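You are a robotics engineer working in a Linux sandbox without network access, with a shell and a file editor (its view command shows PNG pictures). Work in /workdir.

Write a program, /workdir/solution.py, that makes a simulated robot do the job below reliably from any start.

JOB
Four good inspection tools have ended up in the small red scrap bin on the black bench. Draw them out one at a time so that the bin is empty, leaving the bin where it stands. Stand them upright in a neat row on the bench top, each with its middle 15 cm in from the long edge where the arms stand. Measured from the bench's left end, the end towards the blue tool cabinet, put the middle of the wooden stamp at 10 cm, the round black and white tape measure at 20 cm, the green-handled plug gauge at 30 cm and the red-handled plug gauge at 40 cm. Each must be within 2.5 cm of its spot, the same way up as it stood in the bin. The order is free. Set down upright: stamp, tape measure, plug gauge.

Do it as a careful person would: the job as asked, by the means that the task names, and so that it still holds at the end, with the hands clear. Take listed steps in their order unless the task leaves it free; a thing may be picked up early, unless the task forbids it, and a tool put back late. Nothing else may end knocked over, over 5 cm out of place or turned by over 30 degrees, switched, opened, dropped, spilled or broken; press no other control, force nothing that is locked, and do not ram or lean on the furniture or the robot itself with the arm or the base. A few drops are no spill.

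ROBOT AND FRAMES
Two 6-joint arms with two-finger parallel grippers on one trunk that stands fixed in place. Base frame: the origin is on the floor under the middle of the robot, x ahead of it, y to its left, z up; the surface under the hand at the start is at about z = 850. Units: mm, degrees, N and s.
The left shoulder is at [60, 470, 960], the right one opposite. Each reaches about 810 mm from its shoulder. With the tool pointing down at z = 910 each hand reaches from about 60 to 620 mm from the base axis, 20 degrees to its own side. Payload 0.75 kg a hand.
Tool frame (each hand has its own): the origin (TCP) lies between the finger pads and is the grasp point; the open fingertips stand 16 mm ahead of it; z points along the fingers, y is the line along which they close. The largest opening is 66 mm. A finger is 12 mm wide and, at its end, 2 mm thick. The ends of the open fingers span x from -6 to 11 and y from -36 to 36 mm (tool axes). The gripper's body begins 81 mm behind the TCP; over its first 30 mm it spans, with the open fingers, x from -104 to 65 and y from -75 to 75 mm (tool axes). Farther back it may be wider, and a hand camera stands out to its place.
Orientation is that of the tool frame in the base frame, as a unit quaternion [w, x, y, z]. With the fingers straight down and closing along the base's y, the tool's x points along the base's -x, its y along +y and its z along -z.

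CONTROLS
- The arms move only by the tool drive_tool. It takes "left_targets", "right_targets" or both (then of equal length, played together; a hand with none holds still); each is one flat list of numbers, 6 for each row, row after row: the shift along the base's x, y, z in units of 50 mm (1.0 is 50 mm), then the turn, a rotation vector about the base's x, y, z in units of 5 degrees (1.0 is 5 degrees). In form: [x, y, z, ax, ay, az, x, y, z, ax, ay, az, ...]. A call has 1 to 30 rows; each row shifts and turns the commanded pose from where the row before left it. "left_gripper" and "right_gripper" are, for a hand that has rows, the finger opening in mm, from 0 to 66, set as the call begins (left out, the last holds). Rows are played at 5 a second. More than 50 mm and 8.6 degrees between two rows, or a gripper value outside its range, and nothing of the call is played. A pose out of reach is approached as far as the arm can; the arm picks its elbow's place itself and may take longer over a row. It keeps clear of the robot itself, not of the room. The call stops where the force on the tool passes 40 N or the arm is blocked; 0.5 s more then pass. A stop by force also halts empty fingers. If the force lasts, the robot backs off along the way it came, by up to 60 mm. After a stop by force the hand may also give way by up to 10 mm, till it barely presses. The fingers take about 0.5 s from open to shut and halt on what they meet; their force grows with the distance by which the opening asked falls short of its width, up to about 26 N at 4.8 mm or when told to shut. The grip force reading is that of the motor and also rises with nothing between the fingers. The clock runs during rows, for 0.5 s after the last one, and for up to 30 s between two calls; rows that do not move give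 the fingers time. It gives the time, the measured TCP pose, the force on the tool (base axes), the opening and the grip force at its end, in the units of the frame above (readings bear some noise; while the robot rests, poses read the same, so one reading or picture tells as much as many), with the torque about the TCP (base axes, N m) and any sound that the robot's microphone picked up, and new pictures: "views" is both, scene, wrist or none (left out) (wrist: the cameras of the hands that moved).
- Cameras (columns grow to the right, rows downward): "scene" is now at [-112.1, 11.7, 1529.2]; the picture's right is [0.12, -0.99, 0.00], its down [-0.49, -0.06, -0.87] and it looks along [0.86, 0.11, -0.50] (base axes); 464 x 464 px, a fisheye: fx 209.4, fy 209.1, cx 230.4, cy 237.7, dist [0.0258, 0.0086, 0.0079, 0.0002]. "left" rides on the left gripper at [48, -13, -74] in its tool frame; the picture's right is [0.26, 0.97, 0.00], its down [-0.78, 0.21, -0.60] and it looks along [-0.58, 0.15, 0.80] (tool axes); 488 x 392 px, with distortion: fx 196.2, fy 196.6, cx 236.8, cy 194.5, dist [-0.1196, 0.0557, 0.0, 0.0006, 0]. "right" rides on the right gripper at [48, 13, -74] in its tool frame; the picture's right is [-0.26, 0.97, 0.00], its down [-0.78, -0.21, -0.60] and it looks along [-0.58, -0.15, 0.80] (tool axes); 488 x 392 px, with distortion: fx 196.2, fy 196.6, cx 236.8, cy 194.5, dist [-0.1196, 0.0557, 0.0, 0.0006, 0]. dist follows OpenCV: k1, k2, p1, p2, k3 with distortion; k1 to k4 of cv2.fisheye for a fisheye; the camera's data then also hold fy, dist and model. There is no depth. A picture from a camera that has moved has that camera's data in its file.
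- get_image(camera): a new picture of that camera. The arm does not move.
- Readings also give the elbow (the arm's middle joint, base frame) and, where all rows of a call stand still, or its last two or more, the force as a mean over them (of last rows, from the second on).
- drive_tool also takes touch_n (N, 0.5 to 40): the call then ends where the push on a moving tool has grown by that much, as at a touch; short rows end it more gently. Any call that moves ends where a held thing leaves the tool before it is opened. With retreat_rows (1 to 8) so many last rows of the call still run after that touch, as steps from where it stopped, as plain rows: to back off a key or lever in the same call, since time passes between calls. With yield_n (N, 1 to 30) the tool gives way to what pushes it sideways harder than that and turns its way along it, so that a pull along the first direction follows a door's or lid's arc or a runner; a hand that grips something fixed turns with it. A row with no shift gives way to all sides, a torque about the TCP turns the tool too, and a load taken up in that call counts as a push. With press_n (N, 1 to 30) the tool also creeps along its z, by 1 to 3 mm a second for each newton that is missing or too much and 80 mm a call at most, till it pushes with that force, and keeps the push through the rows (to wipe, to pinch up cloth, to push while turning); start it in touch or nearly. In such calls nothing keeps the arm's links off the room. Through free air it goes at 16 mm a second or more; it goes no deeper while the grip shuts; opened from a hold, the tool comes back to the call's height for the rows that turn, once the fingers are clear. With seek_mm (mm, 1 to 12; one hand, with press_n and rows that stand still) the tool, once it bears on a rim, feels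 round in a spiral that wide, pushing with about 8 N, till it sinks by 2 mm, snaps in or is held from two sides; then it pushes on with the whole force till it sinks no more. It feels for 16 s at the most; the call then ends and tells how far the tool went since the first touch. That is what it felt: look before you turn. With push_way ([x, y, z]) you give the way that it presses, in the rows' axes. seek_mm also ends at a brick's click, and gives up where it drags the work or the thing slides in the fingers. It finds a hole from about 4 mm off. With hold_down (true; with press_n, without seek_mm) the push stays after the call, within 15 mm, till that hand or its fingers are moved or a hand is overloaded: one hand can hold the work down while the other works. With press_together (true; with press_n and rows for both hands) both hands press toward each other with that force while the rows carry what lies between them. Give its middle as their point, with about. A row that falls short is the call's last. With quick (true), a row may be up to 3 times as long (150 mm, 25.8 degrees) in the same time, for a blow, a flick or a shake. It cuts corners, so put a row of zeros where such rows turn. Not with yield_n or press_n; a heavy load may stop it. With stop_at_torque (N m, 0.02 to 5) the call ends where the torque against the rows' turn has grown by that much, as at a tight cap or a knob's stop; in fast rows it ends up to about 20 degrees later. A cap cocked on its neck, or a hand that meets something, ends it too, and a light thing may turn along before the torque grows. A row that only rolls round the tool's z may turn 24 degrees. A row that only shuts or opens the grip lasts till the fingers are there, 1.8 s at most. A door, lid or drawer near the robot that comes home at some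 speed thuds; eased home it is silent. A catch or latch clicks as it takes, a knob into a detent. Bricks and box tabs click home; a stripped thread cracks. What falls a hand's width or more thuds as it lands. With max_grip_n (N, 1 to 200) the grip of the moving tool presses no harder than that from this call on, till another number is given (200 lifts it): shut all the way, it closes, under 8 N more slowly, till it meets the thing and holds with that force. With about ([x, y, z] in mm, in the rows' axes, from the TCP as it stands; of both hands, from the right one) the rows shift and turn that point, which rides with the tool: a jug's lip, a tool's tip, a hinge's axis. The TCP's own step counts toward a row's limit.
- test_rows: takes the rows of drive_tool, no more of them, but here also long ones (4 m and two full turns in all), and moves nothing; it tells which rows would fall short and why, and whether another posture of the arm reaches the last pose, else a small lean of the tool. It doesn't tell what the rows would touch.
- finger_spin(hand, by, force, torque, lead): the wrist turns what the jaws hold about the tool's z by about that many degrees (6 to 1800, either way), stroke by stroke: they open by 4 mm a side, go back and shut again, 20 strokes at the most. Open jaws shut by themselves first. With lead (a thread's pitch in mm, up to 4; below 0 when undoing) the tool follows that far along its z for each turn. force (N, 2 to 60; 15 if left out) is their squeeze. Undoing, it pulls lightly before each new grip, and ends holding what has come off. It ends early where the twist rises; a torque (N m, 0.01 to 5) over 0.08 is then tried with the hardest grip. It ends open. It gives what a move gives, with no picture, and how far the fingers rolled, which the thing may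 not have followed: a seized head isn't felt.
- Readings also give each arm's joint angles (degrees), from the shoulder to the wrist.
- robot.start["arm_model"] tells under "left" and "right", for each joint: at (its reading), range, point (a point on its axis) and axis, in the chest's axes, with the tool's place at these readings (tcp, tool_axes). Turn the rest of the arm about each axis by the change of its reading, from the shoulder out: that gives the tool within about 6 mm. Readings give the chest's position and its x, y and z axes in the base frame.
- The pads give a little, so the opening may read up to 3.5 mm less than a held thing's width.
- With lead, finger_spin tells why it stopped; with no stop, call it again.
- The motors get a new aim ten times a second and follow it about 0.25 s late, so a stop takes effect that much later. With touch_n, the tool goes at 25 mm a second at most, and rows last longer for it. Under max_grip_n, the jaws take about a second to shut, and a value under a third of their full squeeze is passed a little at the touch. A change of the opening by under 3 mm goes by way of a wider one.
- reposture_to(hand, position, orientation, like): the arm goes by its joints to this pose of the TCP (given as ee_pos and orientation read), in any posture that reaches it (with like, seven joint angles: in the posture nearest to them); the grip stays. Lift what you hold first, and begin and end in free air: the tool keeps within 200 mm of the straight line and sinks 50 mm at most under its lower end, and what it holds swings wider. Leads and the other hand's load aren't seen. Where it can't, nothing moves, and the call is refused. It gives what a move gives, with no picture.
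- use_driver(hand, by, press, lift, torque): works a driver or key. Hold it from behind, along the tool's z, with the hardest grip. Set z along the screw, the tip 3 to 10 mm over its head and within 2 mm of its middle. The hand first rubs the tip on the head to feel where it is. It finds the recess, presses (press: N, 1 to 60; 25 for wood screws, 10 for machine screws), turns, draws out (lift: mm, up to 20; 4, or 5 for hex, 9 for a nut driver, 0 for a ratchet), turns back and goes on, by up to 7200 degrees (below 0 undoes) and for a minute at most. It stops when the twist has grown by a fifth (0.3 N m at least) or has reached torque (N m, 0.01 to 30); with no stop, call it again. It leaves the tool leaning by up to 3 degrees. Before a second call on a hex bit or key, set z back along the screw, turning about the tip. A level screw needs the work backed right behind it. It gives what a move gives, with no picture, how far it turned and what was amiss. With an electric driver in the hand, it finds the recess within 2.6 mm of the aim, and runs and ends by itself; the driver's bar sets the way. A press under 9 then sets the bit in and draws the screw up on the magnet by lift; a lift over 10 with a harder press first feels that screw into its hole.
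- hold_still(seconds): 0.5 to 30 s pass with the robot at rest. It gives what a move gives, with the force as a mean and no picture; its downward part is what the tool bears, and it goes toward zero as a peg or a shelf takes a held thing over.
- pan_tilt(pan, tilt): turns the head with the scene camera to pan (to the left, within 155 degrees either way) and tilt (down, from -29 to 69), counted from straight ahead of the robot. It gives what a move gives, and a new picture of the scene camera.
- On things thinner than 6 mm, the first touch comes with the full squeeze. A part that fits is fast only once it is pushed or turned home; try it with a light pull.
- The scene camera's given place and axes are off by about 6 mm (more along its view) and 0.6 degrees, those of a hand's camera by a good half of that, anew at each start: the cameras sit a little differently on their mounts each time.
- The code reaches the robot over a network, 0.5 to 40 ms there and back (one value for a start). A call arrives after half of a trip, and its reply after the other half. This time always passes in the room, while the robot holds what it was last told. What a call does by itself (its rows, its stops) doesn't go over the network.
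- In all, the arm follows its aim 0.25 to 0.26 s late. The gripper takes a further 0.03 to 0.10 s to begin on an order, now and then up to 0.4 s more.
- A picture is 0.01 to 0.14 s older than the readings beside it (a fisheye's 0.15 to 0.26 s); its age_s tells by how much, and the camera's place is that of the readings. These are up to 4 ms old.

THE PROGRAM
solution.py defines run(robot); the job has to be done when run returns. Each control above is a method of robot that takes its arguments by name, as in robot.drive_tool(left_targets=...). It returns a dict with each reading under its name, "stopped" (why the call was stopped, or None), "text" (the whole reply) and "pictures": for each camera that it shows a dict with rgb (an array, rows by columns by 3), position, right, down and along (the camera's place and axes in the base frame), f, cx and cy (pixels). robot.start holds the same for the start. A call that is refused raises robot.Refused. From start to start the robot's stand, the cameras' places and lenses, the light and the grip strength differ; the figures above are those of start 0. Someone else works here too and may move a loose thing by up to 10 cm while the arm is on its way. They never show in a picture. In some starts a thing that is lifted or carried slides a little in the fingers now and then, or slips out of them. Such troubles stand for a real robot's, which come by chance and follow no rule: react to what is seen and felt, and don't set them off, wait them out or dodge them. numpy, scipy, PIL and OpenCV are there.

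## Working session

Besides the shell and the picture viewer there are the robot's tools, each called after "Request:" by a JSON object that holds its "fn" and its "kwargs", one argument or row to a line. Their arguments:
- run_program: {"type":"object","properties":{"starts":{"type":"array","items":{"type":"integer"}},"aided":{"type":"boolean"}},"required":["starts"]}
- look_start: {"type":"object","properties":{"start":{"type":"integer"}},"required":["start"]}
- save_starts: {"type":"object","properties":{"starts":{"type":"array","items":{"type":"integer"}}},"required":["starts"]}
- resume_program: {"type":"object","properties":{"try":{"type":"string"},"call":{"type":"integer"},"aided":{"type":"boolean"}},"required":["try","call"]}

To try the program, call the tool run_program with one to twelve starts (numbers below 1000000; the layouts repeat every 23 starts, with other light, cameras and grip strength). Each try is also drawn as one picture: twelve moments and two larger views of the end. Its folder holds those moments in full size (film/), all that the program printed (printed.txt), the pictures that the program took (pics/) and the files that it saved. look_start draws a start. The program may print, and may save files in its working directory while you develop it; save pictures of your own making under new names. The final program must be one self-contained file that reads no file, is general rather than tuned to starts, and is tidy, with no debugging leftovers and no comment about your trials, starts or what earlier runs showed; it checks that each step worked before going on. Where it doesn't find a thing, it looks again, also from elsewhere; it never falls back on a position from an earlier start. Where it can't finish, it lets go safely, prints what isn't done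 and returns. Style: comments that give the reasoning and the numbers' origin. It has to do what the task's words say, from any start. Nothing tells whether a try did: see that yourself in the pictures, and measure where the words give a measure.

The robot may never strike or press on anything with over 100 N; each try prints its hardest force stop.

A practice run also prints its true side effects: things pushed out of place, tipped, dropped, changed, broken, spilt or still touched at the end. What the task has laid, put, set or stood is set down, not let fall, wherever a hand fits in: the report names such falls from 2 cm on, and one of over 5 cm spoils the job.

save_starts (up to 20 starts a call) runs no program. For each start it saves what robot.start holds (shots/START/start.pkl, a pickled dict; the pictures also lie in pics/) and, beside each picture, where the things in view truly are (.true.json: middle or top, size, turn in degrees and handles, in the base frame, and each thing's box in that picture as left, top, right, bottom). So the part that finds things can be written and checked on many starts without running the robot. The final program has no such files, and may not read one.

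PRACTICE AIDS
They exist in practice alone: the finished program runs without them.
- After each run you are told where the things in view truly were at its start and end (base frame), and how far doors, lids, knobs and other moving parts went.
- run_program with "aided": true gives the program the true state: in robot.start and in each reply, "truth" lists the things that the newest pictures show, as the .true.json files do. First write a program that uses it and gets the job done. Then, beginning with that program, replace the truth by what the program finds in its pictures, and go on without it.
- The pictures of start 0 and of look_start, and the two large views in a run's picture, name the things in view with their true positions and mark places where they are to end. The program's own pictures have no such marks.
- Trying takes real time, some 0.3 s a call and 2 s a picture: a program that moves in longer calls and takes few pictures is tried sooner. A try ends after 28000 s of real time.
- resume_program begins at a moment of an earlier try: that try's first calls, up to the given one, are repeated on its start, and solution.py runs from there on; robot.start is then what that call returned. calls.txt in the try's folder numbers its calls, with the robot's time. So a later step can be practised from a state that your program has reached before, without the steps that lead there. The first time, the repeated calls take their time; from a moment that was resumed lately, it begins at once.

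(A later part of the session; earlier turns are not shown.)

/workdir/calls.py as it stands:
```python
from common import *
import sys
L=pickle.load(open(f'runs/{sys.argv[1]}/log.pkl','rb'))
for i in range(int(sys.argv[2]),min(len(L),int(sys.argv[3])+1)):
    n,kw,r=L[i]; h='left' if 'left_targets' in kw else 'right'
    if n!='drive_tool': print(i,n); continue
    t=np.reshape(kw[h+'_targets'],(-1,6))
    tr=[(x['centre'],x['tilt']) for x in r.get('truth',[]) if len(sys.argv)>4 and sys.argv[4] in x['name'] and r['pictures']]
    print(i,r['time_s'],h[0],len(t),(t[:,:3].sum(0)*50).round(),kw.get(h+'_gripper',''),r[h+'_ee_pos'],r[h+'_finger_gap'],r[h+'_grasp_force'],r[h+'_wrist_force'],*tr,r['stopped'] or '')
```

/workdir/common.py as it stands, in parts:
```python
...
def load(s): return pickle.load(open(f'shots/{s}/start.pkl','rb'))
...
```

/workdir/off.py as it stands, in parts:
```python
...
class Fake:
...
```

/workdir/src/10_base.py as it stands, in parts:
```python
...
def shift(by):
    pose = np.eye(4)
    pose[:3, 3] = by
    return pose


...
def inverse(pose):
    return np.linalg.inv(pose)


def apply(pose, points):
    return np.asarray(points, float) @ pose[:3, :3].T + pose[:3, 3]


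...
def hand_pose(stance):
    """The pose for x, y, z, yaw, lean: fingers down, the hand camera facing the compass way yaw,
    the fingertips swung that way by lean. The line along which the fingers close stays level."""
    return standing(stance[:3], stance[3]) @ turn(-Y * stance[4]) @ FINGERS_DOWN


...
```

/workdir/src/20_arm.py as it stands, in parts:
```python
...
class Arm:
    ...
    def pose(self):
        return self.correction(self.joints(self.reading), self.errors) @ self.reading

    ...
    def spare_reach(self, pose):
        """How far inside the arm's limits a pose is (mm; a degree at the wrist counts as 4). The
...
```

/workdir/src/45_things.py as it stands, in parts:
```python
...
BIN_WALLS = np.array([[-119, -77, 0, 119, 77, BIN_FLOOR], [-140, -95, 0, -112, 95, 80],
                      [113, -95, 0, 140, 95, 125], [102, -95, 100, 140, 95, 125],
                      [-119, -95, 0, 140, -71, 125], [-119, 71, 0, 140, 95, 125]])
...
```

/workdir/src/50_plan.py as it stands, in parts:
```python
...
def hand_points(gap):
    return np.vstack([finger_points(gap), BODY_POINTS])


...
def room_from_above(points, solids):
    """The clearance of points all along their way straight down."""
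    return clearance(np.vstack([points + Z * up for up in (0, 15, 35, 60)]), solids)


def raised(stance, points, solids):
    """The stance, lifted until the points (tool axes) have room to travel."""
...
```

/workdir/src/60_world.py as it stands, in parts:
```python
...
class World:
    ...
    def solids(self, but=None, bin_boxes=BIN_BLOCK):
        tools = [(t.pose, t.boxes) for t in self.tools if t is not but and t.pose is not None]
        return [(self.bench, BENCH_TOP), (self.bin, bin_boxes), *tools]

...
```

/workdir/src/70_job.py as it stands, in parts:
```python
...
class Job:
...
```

```bash
cd /workdir; cat t25.py; cat common.py; time python3 t25.py; cat runs/009_start15/notes.txt
```

```text
from off import *
L=pickle.load(open('runs/008_start1/log.pkl','rb'))
for e in(0,-50,-100):
    J=Job(Fake(L[0][2])); W=J.world; W.bench=shift([300+e,400,850]); W.bin=shift([430+e,-170,850])
    for t,p in zip(W.tools,((490,-140),(490,-200),(355,-170),(420,-170))): t.pose=shift([p[0]+e,p[1],854])
    for t in W.tools:
        while W.miss(t)>1:
            t0=time.time(); arm,grip,targets=J.plan(t); held=inverse(hand_pose(grip))@t.pose; t1=time.time()
            c,T=plan_set_down(arm,t,held,targets,W.solids(t))
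            r=plan_route(arm,grip,arm.stance(T@inverse(held)),np.vstack([hand_points(t.width), apply(held, t.points)]),W.solids(t)); t.pose=T
            print(f'     {t1-t0:.1f}s {time.time()-t1:.1f}s',r[0][2].round(),r[len(r)//2],r[:,2].max().round())
import pickle, json, numpy as np, cv2
def load(s): return pickle.load(open(f'shots/{s}/start.pkl','rb'))
def truth(s):
    T={}
    for c in ('scene','left','right'):
        for t in json.load(open(f'shots/{s}/pics/000_{c}.true.json'))['things']: T.setdefault(t['name'],t)
    return T
def sheet(ims,cols,name,scale=1):
    ims=[cv2.resize(i,None,fx=scale,fy=scale,interpolation=cv2.INTER_CUBIC) for i in ims]
    h=max(i.shape[0] for i in ims); w=max(i.shape[1] for i in ims)
    rows=(len(ims)+cols-1)//cols
    out=np.zeros((rows*h,cols*w,3),np.uint8)
    for k,i in enumerate(ims): out[k//cols*h:k//cols*h+i.shape[0],k%cols*w:k%cols*w+i.shape[1]]=i
    cv2.imwrite(name,out[:,:,::-1])
from scipy.spatial.transform import Rotation as Rot
from scipy.optimize import least_squares
np.set_printoptions(precision=2,suppress=True,linewidth=200)
def camR(p): 
    M=np.c_[p['right'],p['down'],p['along']]; u,_,v=np.linalg.svd(M); return u@v
def proj(p,X,R=None,t=None):
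    R=camR(p) if R is None else R; t=p['position'] if t is None else t
    c=(np.asarray(X,float)-t)@R; d=p['dist']
    if p['model']=='fisheye':
        r=np.hypot(c[...,0],c[...,1])+1e-9; th=np.arctan2(r,c[...,2]); k=th*(1+d[0]*th**2+d[1]*th**4+d[2]*th**6+d[3]*th**8)/r
        x,y=c[...,0]*k,c[...,1]*k
    else:
        a,b=c[...,0]/c[...,2],c[...,1]/c[...,2]; r2=a*a+b*b; k=1+d[0]*r2+d[1]*r2*r2
        x=a*k+2*d[2]*a*b+d[3]*(r2+2*a*a); y=b*k+d[2]*(r2+2*b*b)+2*d[3]*a*b
    return np.stack([p['f']*x+p['cx'],p['fy']*y+p['cy']],-1)
def hpose(r,h):
    q=r[h+'_orientation']; return np.array(r[h+'_ee_pos'],float),Rot.from_quat(list(q[1:])+[q[0]]).as_matrix()
def rays(p,uv):
    uv=np.asarray(uv,float).reshape(-1,1,2); K=np.array([[p['f'],0,p['cx']],[0,p['fy'],p['cy']],[0,0,1]])
    if p['model']=='fisheye': n=cv2.fisheye.undistortPoints(uv,K,np.array(p['dist'],float))
    else: n=cv2.undistortPointsIter(uv,K,np.array(p['dist'],float),None,None,(3,50,1e-6))
    v=np.c_[n[:,0],np.ones(len(n))]; return v/np.linalg.norm(v,axis=1)[:,None]
plan green right 31 [ 490. -140.  950.   60.   25.] 10 [355.   0. 946.  60.  25.]
     3.1s 0.0s 1106.0 [ 422.5  -70.  1108.4   60.    25. ] 1108.0
plan green left 5 [355.   0. 930. -60.   5.] 42 [450. 100. 930. -45.   5.]
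     5.1s 0.0s 965.0 [402.5  50.  965.  -52.5   5. ] 965.0
plan red p right 32 [ 490. -200.  934.  -45.   20.] 11 [450.  -0. 930.  45.  20.]
     3.9s 0.1s 1091.0 [ 470.  -100.  1093.6    0.    35. ] 1094.0
plan stamp right 8 [ 355. -170.  906.    0.    0.] 11 [355.   0. 902.  75.   0.]
     2.9s 0.0s 1063.0 [ 355.   -85.  1064.4   37.5   15. ] 1064.0
plan stamp left 6 [355.   0. 902. -75.   5.] 15 [450. 300. 902.  30.   5.]
     2.3s 0.1s 937.0 [353.2 165.  937.  -17.3   5. ] 937.0
plan tape  right 22 [ 420. -170.  910.   90.    0.] 13 [355.   0. 906.  90.   0.]
     0.5s 0.2s 1067.0 [ 395.6  -61.2 1073.8   90.    11.2] 1074.0
plan tape  left 9 [355.   0. 892. -90.  10.] 14 [450. 200. 892. -90.  10.]
     0.8s 0.4s 931.0 [343.9 142.2 927.  -90.   10. ] 931.0
plan green right 27 [ 440. -140.  950.   45.   10.] 10 [305.  -0. 946.  60.  10.]
     3.4s 0.0s 1106.0 [ 372.5  -70.  1106.    52.5   10. ] 1106.0
plan green left 1 [305.   0. 930. -60.   0.] 36 [400. 100. 930. -45.   0.]
     4.8s 0.0s 965.0 [352.5  50.  965.  -52.5   0. ] 965.0
plan red p right 20 [ 440. -200.  934.  -45.   20.] 11 [400.   0. 930.   0.  20.]
     4.4s 0.2s 1091.0 [ 360.  -100.  1093.1  -22.5   35. ] 1093.0
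plan stamp right 8 [ 305. -170.  906.    0.    0.] 11 [305.  30. 902.  60.   0.]
     2.8s 0.0s 1062.0 [ 305.   -70.  1064.3   30.     0. ] 1064.0
plan stamp left 4 [305.  30. 902. -90.   0.] 20 [400. 300. 902.  30.   0.]
     2.4s 0.1s 937.0 [303.2 178.5 937.  -24.    0. ] 937.0
plan tape  right 22 [ 370. -170.  910.   90.    0.] 13 [305.  30. 906.  90.   0.]
     0.4s 0.1s 1068.0 [ 337.5  -70.  1073.3   90.    15. ] 1073.0
plan tape  left 8 [305.  30. 892. -90.   0.] 11 [400. 200. 892.  90.   0.]
     1.1s 0.5s 927.0 [292.5 175.  927.    0.    0. ] 927.0
plan green right 37 [ 390. -140.  950.   60.   25.] 10 [350. 100. 946.  60.  25.]
     3.9s 0.0s 1106.0 [370.  -20.  990.7  60.   25. ] 1106.0
plan red p right 17 [ 390. -200.  934.  -45.   20.] 11 [350.  -0. 930.   0.  20.]
     4.2s 0.0s 1090.0 [ 370.  -100.  1092.2  -22.5   20. ] 1092.0
plan stamp right 3 [ 255. -170.  906.    0.    0.] 11 [255.  30. 902.  75.   0.]
     2.5s 0.0s 1062.0 [ 255.   -70.  1062.8   37.5    0. ] 1063.0
plan stamp left 3 [255.  30. 902. -90.   0.] 20 [350. 300. 902.  15.   0.]
     2.3s 0.1s 937.0 [253.2 178.5 937.  -32.3   0. ] 937.0
plan tape  right 16 [ 320. -170.  910.   90.    0.] 13 [255.  30. 906.  90.   0.]
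     0.4s 0.0s 1066.0 [ 287.5  -70.  1068.6   90.     0. ] 1069.0
plan tape  left 6 [255.  30. 892. -90.   5.] 11 [350. 200. 892. -90.   5.]
     1.0s 0.4s 927.0 [244.1 156.9 927.  -90.    5. ] 927.0
45 bin [ 327.3 -176.4] -1.0 0.45
45 bench [210.  395.4 849.8] -0.8
45 found green [ 389.3 -147.9  853.8] 8 0 0.36
45 found red p [ 388.6 -207.1  853.8] 2 0 0.41
45 found stamp [ 253.2 -175.6  853.8] -1 0 0.54
45 found tape  [ 318.4 -177.1  853.8] 0 0 0.42
45 plan green right 43 [ 389.3 -147.9  955.8   67.7   30. ] 10 [355.8  93.4 951.8  59.2  30. ]
45 route [ 264.2 -415.3 1104.2   27.7   -3.1] [ 326.8 -281.6 1028.8   47.7   13.5] [ 389.3 -147.9 1028.8   67.7   30. ] 1104.2141800596908
48 found green [ 389.  -147.7  853.8] 8 0 0.32
51 found green [ 391.8 -144.2  853.8] -24 0 0.33
58 held green [-1.4 -1.3 -6.2] [-0.   0.1  0. ] 0.4
58 route [ 394.3 -144.2 1110.8   66.2   28.5] [375.  -25.5 988.3  62.7  29.1] [355.8  93.2 984.3  59.2  29.7] 1110.8118765281995
60 held green [-0.8  1.5 -9.6] [ 1.2 -0.6 -0. ] 0.38
69 down green -8.1 0.0 14.8
73 found green [353.3  89.1 849.8] -4 0 0.34
73 plan red p right 21 [ 388.6 -207.1  941.8  -42.6   20. ] 11 [354.4  -6.6 937.8  59.2  20. ]
73 route [ 358.5   94.1 1019.1   58.5   28.3] [ 373.6  -56.5 1027.6    7.9   24.2] [ 388.6 -207.1 1028.8  -42.6   20. ] 1028.7529978949576
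76 found red p [ 388.5 -207.2  853.8] 7 0 0.57
79 found red p [ 388.4 -207.5  853.8] -12 0 0.47
88 held red p [-0.8  0.5 -1.2] [1.7 1.5 2.1] 0.54
88 route [ 387.8 -206.4 1101.   -43.8   19.4] [ 370.6 -107.  1097.2    7.5   19.5] [353.5  -7.7 972.2  58.9  19.6] 1101.0268080670858
90 held red p [ 0.7  3.6 -4.7] [-0.1 -0.  -2.8] 0.56
100 down red p 0.5 5.5 16.0
105 found red p [353.3  -2.9 849.8] 5 0 0.52
105 plan stamp right 6 [ 253.2 -175.6  905.8   -0.8    0. ] 10 [259.3 -15.3 901.8  89.2   0. ]
105 route [ 354.2   -5.9 1017.2   58.4   19.2] [ 303.7  -90.7 1027.    28.8    9.6] [ 253.2 -175.6 1026.    -0.8    0. ] 1027.648302531107
108 found stamp [ 253.3 -174.9  853.8] -2 0 0.54
113 found stamp [ 253.9 -175.5  853.8] 0 0 0.48
121 held stamp [ 1.7 -1.7  0.3] [-0.1 -0.8 -1.1] 0.36
121 route [ 256.5 -175.2 1063.5   -1.3    0.2] [ 258.4  -95.3 1060.2   43.9    0.1] [260.4 -15.4 939.2  89.   -0. ] 1063.4517154938026
123 held stamp [ 3.3  0.8 -5.2] [-5.3  0.1 -2.6] 0.29
131 down stamp -1.5 5.6 24.6
136 found stamp [260.8 -14.7 849.8] 88 0 0.53
136 plan stamp left 5 [260.8 -14.7 901.8 -77.4   5. ] 15 [358.6 293.4 901.8  14.2   5. ]
136 route [260.5 -15.  977.6  89.   -0.8] [ 260.2 -207.5 1025.9   57.    -0.4] [ 260. -400. 1100.   25.    0.] 1100.0
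137 route [ 262.3  389.6 1104.5  -25.3    2.1] [261.5 187.4 987.8 -51.3   3.5] [260.8 -14.7 987.8 -77.4   5. ] 1104.5497212737364
140 found stamp [261.6 -12.9 849.8] 86 0 0.56
143 found stamp [262.2 -12.2 849.8] 87 0 0.48
150 held stamp [ 0.5  2.2 -2.6] [4.6 1.1 0.5] 0.41
150 route [262.9 -13.6 938.9 -78.3   5.1] [261.3 155.2 934.3 -27.4   5. ] [358.2 293.3 934.3  14.3   4.9] 938.8888728805764
152 held stamp [-1.7 -2.  -1.3] [-0.6  2.5 -0.2] 0.4
160 down stamp 1.0 5.0 25.2
165 found stamp [360.9 292.3 849.8] -1 0 0.59
165 plan tape  right 16 [ 318.4 -177.1  909.8   89.6    0. ] 12 [259.3 -15.3 905.8  89.2   0. ]
165 route [359.4 292.  981.7  13.9   4.7] [309.7 346.  981.7  -5.6   2.4] [ 260.  400. 1100.  -25.    0.] 1100.0
166 route [ 259.  -400.7 1102.6   25.    -0.4] [ 288.7 -288.9 1025.8   57.3   -0.2] [ 318.4 -177.1 1025.8   89.6    0. ] 1102.6421947746862
169 found tape  [ 318.4 -177.3  853.8] -1 0 0.53
173 found tape  [ 317.6 -176.9  853.8] 0 0 0.43
179 held tape  [-1.9 -0.3  0.3] [ 0.7 -0.  -0.7] 0.29
179 route [ 320.  -176.7 1070.2   89.5   -0.7] [ 289.6  -95.8 1066.4   89.4   -0.4] [ 259.2  -15.  1048.9   89.4   -0. ] 1070.2127947824256
181 held tape  [-1.3  1.6 -0. ] [ 2.1  0.  -1.4] 0.25
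192 down tape  0.2 4.2 31.6
197 found tape  [258.1 -14.  849.8] -1 0 0.52
197 plan tape  left 9 [258.1 -14.  891.8 -90.8  10. ] 11 [357.2 193.4 891.8 -90.8  10. ]
197 route [258.8 -13.2 966.2  89.5   0.5] [ 259.4 -206.6 1026.1   57.2    0.2] [ 260. -400. 1100.   25.    0.] 1100.0
198 route [ 260.6  399.3 1102.6  -24.9   -0.4] [259.3 192.6 976.8 -57.9   4.8] [258.1 -14.  976.8 -90.8  10. ] 1102.5969167271032
201 found tape  [259.2 -14.4 849.8] -1 0 0.51
204 found tape  [224.6 -10.2 849.8] -1 0 0.41
204 plan tape  left 8 [224.6 -10.2 891.8 -90.8  10. ] 15 [357.2 193.4 891.8 -90.8  10. ]
204 route [259.  -14.5 968.9 -91.   10.1] [241.8 -12.4 976.8 -90.9  10.1] [224.6 -10.2 976.8 -90.8  10. ] 976.7529978949576
209 found tape  [259.1 -14.6 849.8] 1 0 0.43
209 plan tape  left 11 [259.1 -14.6 891.8 -89.4  10. ] 10 [357.2 193.4 891.8 -90.8  10. ]
209 route [223.4  -9.4 968.7 -91.2   8. ] [241.2 -12.  976.8 -90.3   9. ] [259.1 -14.6 976.8 -89.4  10. ] 976.7529978949576
212 found tape  [259.5 -14.7 849.8] -3 0 0.53
216 found tape  [259.  -14.5 849.8] -2 0 0.4
224 held tape  [ -0.7   2.1 -15.1] [ 2.9  0.  -2.4] 0.31
224 route [258.6 -16.3 945.3 -93.    8.6] [249.  130.  945.3 -91.   10.4] [357.  192.9 941.3 -88.6  12.6] 945.2668564383532
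226 !! stopped in row 4 (left hand): the held thing left the tool; the commanded pose is now the measured one {'stopped in row 4 (left hand)': 'the held thing left the tool; the commanded pose is now the measured one'}
226 Traceback (most recent call last):
  File "solution.py", line 1135, in run
    try: _job(rec)
         ~~~~^^^^^
  File "solution.py", line 1110, in run
    Job(robot).work()
    ~~~~~~~~~~~~~~~^^
  File "solution.py", line 1104, in work
    self.move(tool)
    ~~~~~~~~~^^^^^^
  File "solution.py", line 1093, in move
    self.set_down(self.carry(targets))
                  ~~~~~~~~~~^^^^^^^^^
  File "solution.py", line 1060, in carry
    self.travel(arm, arm.stance(target @ inverse(held)))
    ~~~~~~~~~~~^^^^^^^^^^^^^^^^^^^^^^^^^^^^^^^^^^^^^^^^^
  File "solution.py", line 891, in travel
    self.go(arm, stance)
    ~~~~~~~^^^^^^^^^^^^^
  File "solution.py", line 902, in go
    arm.follow(route[1:], 18 if self.load else 35)
    ~~~~~~~~~~^^^^^^^^^^^^^^^^^^^^^^^^^^^^^^^^^^^^
  File "solution.py", line 214, in follow
    self.drive(commands[1:])
    ~~~~~~~~~~^^^^^^^^^^^^^^
  File "solution.py", line 207, in drive
    raise Trouble(f"the {self.name} arm was stopped: {reply['stopped']}")
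<run_path>.Trouble: the left arm was stopped: stopped in row 4 (left hand): the held thing left the tool; the commanded pose is now the measured one

226 cpu 90.576708349
real	0m55.408s
user	0m55.412s
sys	0m0.092s
```

View /workdir/start0/pics/000_right.png

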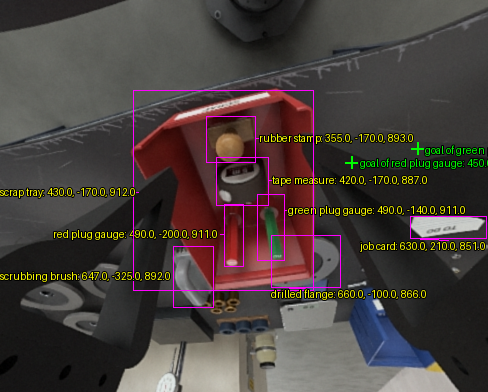

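```bash
cd /workdir; ls runs; ls runs/009_start15 runs/009_start15/film; grep -l "left the tool" runs/*/notes.txt; python3 -c "
from PIL import Image; import glob
for f in sorted(glob.glob('runs/009_start15/film/*'))[:3]: print(f, Image.open(f).size)"
```

```text
003_start0
004_start0
005_start0
005_start1
005_start2
005_start3
005_start4
005_start5
006_start0
007_start0
008_start1
008_start10
008_start11
008_start12
008_start2
008_start3
008_start4
008_start5
008_start6
008_start7
008_start8
008_start9
009_start13
009_start14
009_start15
runs/009_start15:
calls.txt
err.pkl
film
film.png
log.pkl
notes.txt
pics
printed.txt
solution.py

runs/009_start15/film:
00_0s.png
01_17s.png
02_34s.png
03_56s.png
04_102s.png
05_123s.png
06_152s.png
07_181s.png
08_216s.png
09_271s.png
10_323s.png
11_360s.png
runs/009_start15/notes.txt
runs/009_start15/film/00_0s.png (640, 400)
runs/009_start15/film/01_17s.png (640, 400)
runs/009_start15/film/02_34s.png (640, 400)
```

View /workdir/runs/009_start15/film.png

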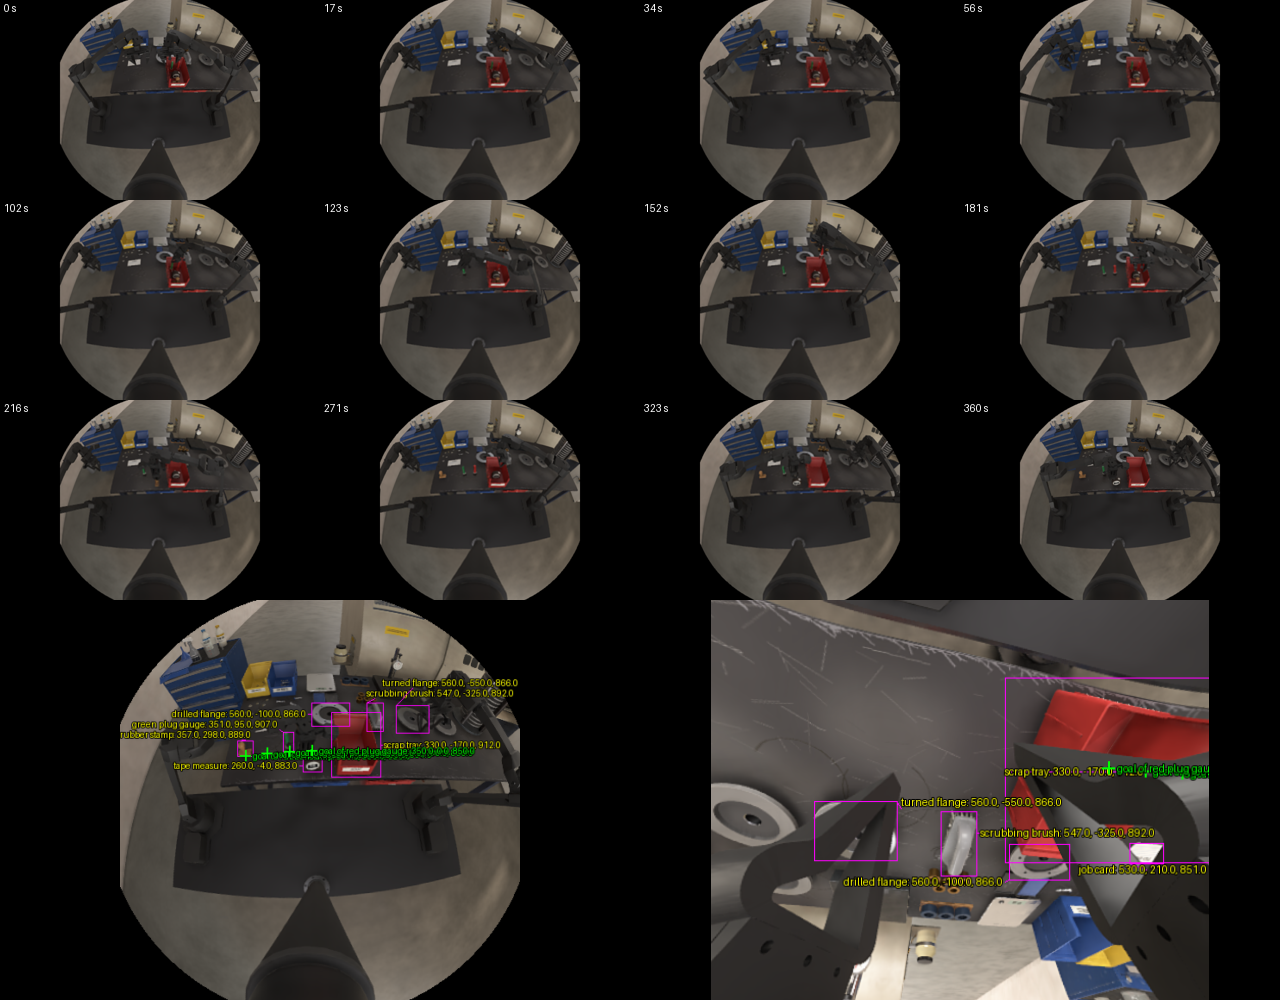

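```bash
cd /workdir; python3 calls.py 009_start15 216 227 tape; echo; grep -n "held\|plan" runs/009_start13/notes.txt | head; python3 calls.py 009_start13 52 62 green; python3 calls.py 009_start15 58 73 green
```

```text
216 346.9 l 1 [0. 0. 0.]  [264.8, -4.3, 941.9] 62.2 0.0 [0.4, -1.6, 6.8] ([258.0, -8.0, 883.0], 1) 
217 350.2 l 5 [ -2.  -1. -50.]  [264.6, -2.9, 892.9] 62.2 0.1 [1.9, -4.1, 6.5] 
218 350.9 l 1 [-2. -2.  0.]  [262.8, -2.4, 886.8] 62.2 0.1 [-7.6, 19.9, -1.7] 
219 351.6 l 1 [-0. -3.  5.]  [262.1, -4.2, 888.4] 62.2 0.1 [-7.2, 16.8, -3.3] 
220 352.3 l 1 [ 1. -1.  4.]  [262.0, -6.8, 891.0] 62.2 0.2 [-6.3, 17.1, -3.2] 
221 354.0 l 4 [0. 0. 0.] 0.0 [261.8, -7.1, 891.3] 31.6 33.1 [-0.8, 0.5, 1.9] 
222 355.1 l 3 [ 0.  0. 35.]  [260.6, -6.1, 907.2] 31.6 33.3 [-1.4, 1.5, -12.3] 
223 356.1 l 2 [ 1. -1. 19.]  [262.3, -6.9, 921.9] 31.6 33.7 [0.2, 0.1, -12.3] 
224 356.8 l 1 [0. 0. 0.]  [262.7, -7.1, 922.6] 31.6 33.1 [0.2, 0.1, -12.3] ([258.0, -9.0, 899.0], 1) 
225 359.1 l 2 [ 0.  0. 23.]  [263.3, -9.3, 949.7] 32.8 0.0 [-1.0, 1.7, -8.6] 
226 360.3 l 30 [ 90. 214. -31.]  [260.1, 6.5, 941.9] 0.0 25.6 [-7.8, 20.3, -4.2] stopped in row 4 (left hand): the held thing left the tool; the commanded pose is now the measured one

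7:45 plan green right 40 [ 384.2 -144.8  957.1   57.7   25. ] 12 [352.1  95.6 953.1  59.4  25. ]
11:56 held green [  0.9   4.3 -37.7] [-0.7  0.5 -2.9] 0.46
52 103.0 r 3 [ -1.   1. -34.]  [386.5, -133.3, 958.8] 33.0 0.0 [1.8, 1.4, 6.5] 
53 104.5 r 4 [0. 0. 0.] 0.0 [386.7, -132.6, 958.8] 17.2 32.9 [-1.1, -3.0, 4.0] 
54 107.8 r 14 [  0.   0. 156.]  [387.5, -130.0, 1093.0] 15.0 33.1 [-0.5, -1.8, -10.8] 
55 108.7 r 2 [ 1. -2. 21.]  [387.6, -129.8, 1109.6] 15.0 33.3 [1.2, 2.2, -10.1] 
56 109.4 r 1 [0. 0. 0.]  [387.7, -130.0, 1110.3] 15.0 33.3 [2.6, 3.4, -9.6] ([388.0, -139.0, 1038.0], 3) 
58 111.4 r 1 [0. 0. 0.]  [390.5, -135.3, 1117.5] 15.2 33.2 [2.8, 1.9, -9.1] ([390.0, -142.0, 1065.0], 1) 
59 116.8 r 22 [ -34.  237. -144.]  [350.3, 97.1, 985.5] 14.8 33.0 [-10.7, -22.0, -7.2] 
60 117.6 r 1 [0. 0. 0.]  [350.4, 97.8, 985.4] 14.8 32.9 [-12.7, -22.8, -7.2] ([348.0, 93.0, 934.0], 1) 
61 118.7 r 1 [3. 2. 0.]  [353.8, 99.6, 985.2] 14.8 32.7 [-11.3, -24.0, -9.4] 
62 119.4 r 1 [-0.  0. -7.]  [354.5, 100.4, 982.3] 14.8 32.8 [2.5, 2.5, 5.5] 
63 120.2 r 1 [-1. -0. -5.]  [354.2, 100.0, 978.6] 14.8 32.3 [0.9, 1.0, 3.5] 
64 121.0 r 1 [ 0.  0. -3.]  [353.5, 99.2, 973.9] 14.8 33.2 [2.4, 2.9, 3.6] 
65 121.7 r 1 [ 0.  0. -3.]  [353.7, 99.5, 970.7] 14.8 33.2 [2.5, 3.2, 3.1] 
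66 122.4 r 1 [ 0.  0. -3.]  [353.7, 99.6, 967.3] 14.8 33.3 [2.0, 3.1, 4.2] 
67 123.1 r 1 [ 0.  0. -3.]  [353.7, 99.7, 964.1] 14.8 32.9 [2.3, 2.6, 2.7] 
68 123.8 r 1 [ 0.  0. -3.]  [353.5, 99.6, 960.5] 14.8 32.8 [3.1, 3.9, 3.9] 
69 124.5 r 1 [ 0.  0. -3.]  [353.5, 99.7, 958.5] 14.8 32.5 [3.1, 6.2, 6.9] 
70 125.3 r 1 [0. 0. 0.]  [353.6, 99.8, 958.5] 14.8 32.8 [3.6, 5.7, 7.1] 
71 126.8 r 4 [0. 0. 0.] 47.0 [353.1, 99.9, 958.0] 46.8 0.1 [2.1, 2.4, 2.7] 
72 128.5 r 6 [ 0.  0. 68.]  [353.1, 100.8, 1026.7] 46.8 0.0 [-12.8, -25.4, -8.0] 
73 129.2 r 1 [0. 0. 0.]  [353.0, 100.8, 1026.9] 46.8 0.0 [-12.2, -24.8, -9.4] ([351.0, 95.0, 907.0], 0) 
```

```bash
cd /workdir; cat > t27.py <<'E'
from off import *
L=pickle.load(open('runs/008_start1/log.pkl','rb'))
for e in(0,-100):
  J=Job(Fake(L[0][2])); W=J.world; W.bench=shift([300+e,400,850]); W.bin=shift([430+e,-170,850]); arm=J.arms[0]
  for t,p in zip(W.tools,((490,-140),(490,-200),(355,-170),(420,-170))): t.pose=shift([p[0]+e,p[1],854])
  for k,gone in((0,None),(1,None),(0,1)):
    t=W.tools[k]
    if gone is not None: W.tools[gone].pose=None
    sol=W.solids(t,BIN_WALLS); bl=W.solids(t)
    for h in(72,80,88,96):
        R=[]
        for yaw in range(-120,150,10):
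            for lean in(0,5,10,15,20,25,30):
                s=np.array([*t.pose[:2,3],854+h,yaw,lean]); H=hand_pose(s)
                room=room_from_above(apply(H,hand_points(31)),sol)
                if room>3:
                    up=raised(s,apply(inverse(H)@t.pose,t.points),bl); sp=min(arm.spare_reach(H),arm.spare_reach(hand_pose(up)))
                    if sp>0: R.append((round(room,1),yaw,lean,round(sp)))
        print(e,t.name[:3],gone,h,[tuple(map(float,r)) for r in sorted(R)[::-1][:4]])
E
python3 t27.py | sed 's/\.0\b//g'
```

```text
0 gre None 72 [(4.3, 60, 20, 21)]
0 gre None 80 [(6.5, 60, 20, 17), (4.8, 60, 15, 1), (4.1, 60, 25, 32), (4, 20, 25, 35)]
0 gre None 88 [(8.7, 60, 20, 12), (7.9, 60, 25, 28), (7.3, 70, 25, 21), (6.3, 70, 20, 7)]
0 gre None 96 [(10.8, 60, 20, 8), (9.7, 60, 25, 23), (9.6, 70, 25, 17), (8.9, 70, 20, 3)]
0 red None 72 []
0 red None 80 [(4, -20, 25, 36)]
0 red None 88 [(6.3, -20, 25, 32), (5.3, -20, 20, 21), (4.6, -20, 30, 42), (4.5, -10, 30, 54)]
0 red None 96 [(8.8, -20, 30, 38), (8.2, -20, 25, 27), (7.9, -20, 20, 16), (7.2, -20, 15, 6)]
0 gre 1 72 [(6.5, 50, 15, 8), (5.5, 40, 15, 9), (4.9, 60, 20, 21), (4.9, 50, 20, 24)]
0 gre 1 80 [(10.3, 50, 20, 20), (9.3, 40, 20, 22), (8.2, 50, 15, 4), (7.2, 40, 15, 5)]
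0 gre 1 88 [(12.9, 50, 25, 32), (12.8, 40, 25, 34), (12, 50, 20, 16), (11.1, 40, 20, 17)]
0 gre 1 96 [(15.1, 50, 25, 28), (14.1, 40, 25, 29), (13.7, 50, 20, 11), (12.8, 40, 20, 12)]
-100 gre None 72 [(4.3, 60, 20, 85), (3.3, 50, 10, 55)]
-100 gre None 80 [(6.5, 60, 20, 80), (5, 50, 10, 50), (4.8, 60, 15, 65), (4.1, 60, 25, 85)]
-100 gre None 88 [(8.7, 60, 20, 75), (7.9, 60, 25, 91), (7.8, 50, 10, 45), (7.3, 70, 25, 87)]
-100 gre None 96 [(10.8, 60, 20, 70), (10.2, 50, 10, 40), (9.8, 50, 15, 56), (9.7, 60, 25, 86)]
-100 red None 72 [(4.3, -60, 20, 52), (3.3, -50, 10, 59)]
-100 red None 80 [(6.5, -60, 20, 47), (5, -50, 10, 54), (4.8, -60, 15, 48), (4.1, -60, 25, 47)]
-100 red None 88 [(8.7, -60, 20, 42), (7.9, -60, 25, 42), (7.8, -50, 10, 49), (7.3, -60, 15, 43)]
-100 red None 96 [(10.8, -60, 20, 38), (10.2, -50, 10, 44), (9.8, -50, 15, 45), (9.7, -60, 25, 37)]
-100 gre 1 72 [(6.5, 50, 15, 71), (5.5, 40, 15, 71), (4.9, 60, 20, 85), (4.9, 50, 20, 87)]
-100 gre 1 80 [(10.3, 50, 20, 82), (9.3, 40, 20, 82), (8.2, 50, 15, 66), (7.2, 40, 15, 66)]
-100 gre 1 88 [(12.9, 50, 25, 84), (12.8, 40, 25, 84), (12, 50, 20, 77), (11.1, 40, 20, 77)]
-100 gre 1 96 [(15.1, 50, 25, 89), (14.1, 40, 25, 89), (13.7, 50, 20, 72), (12.8, 40, 20, 72)]
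```

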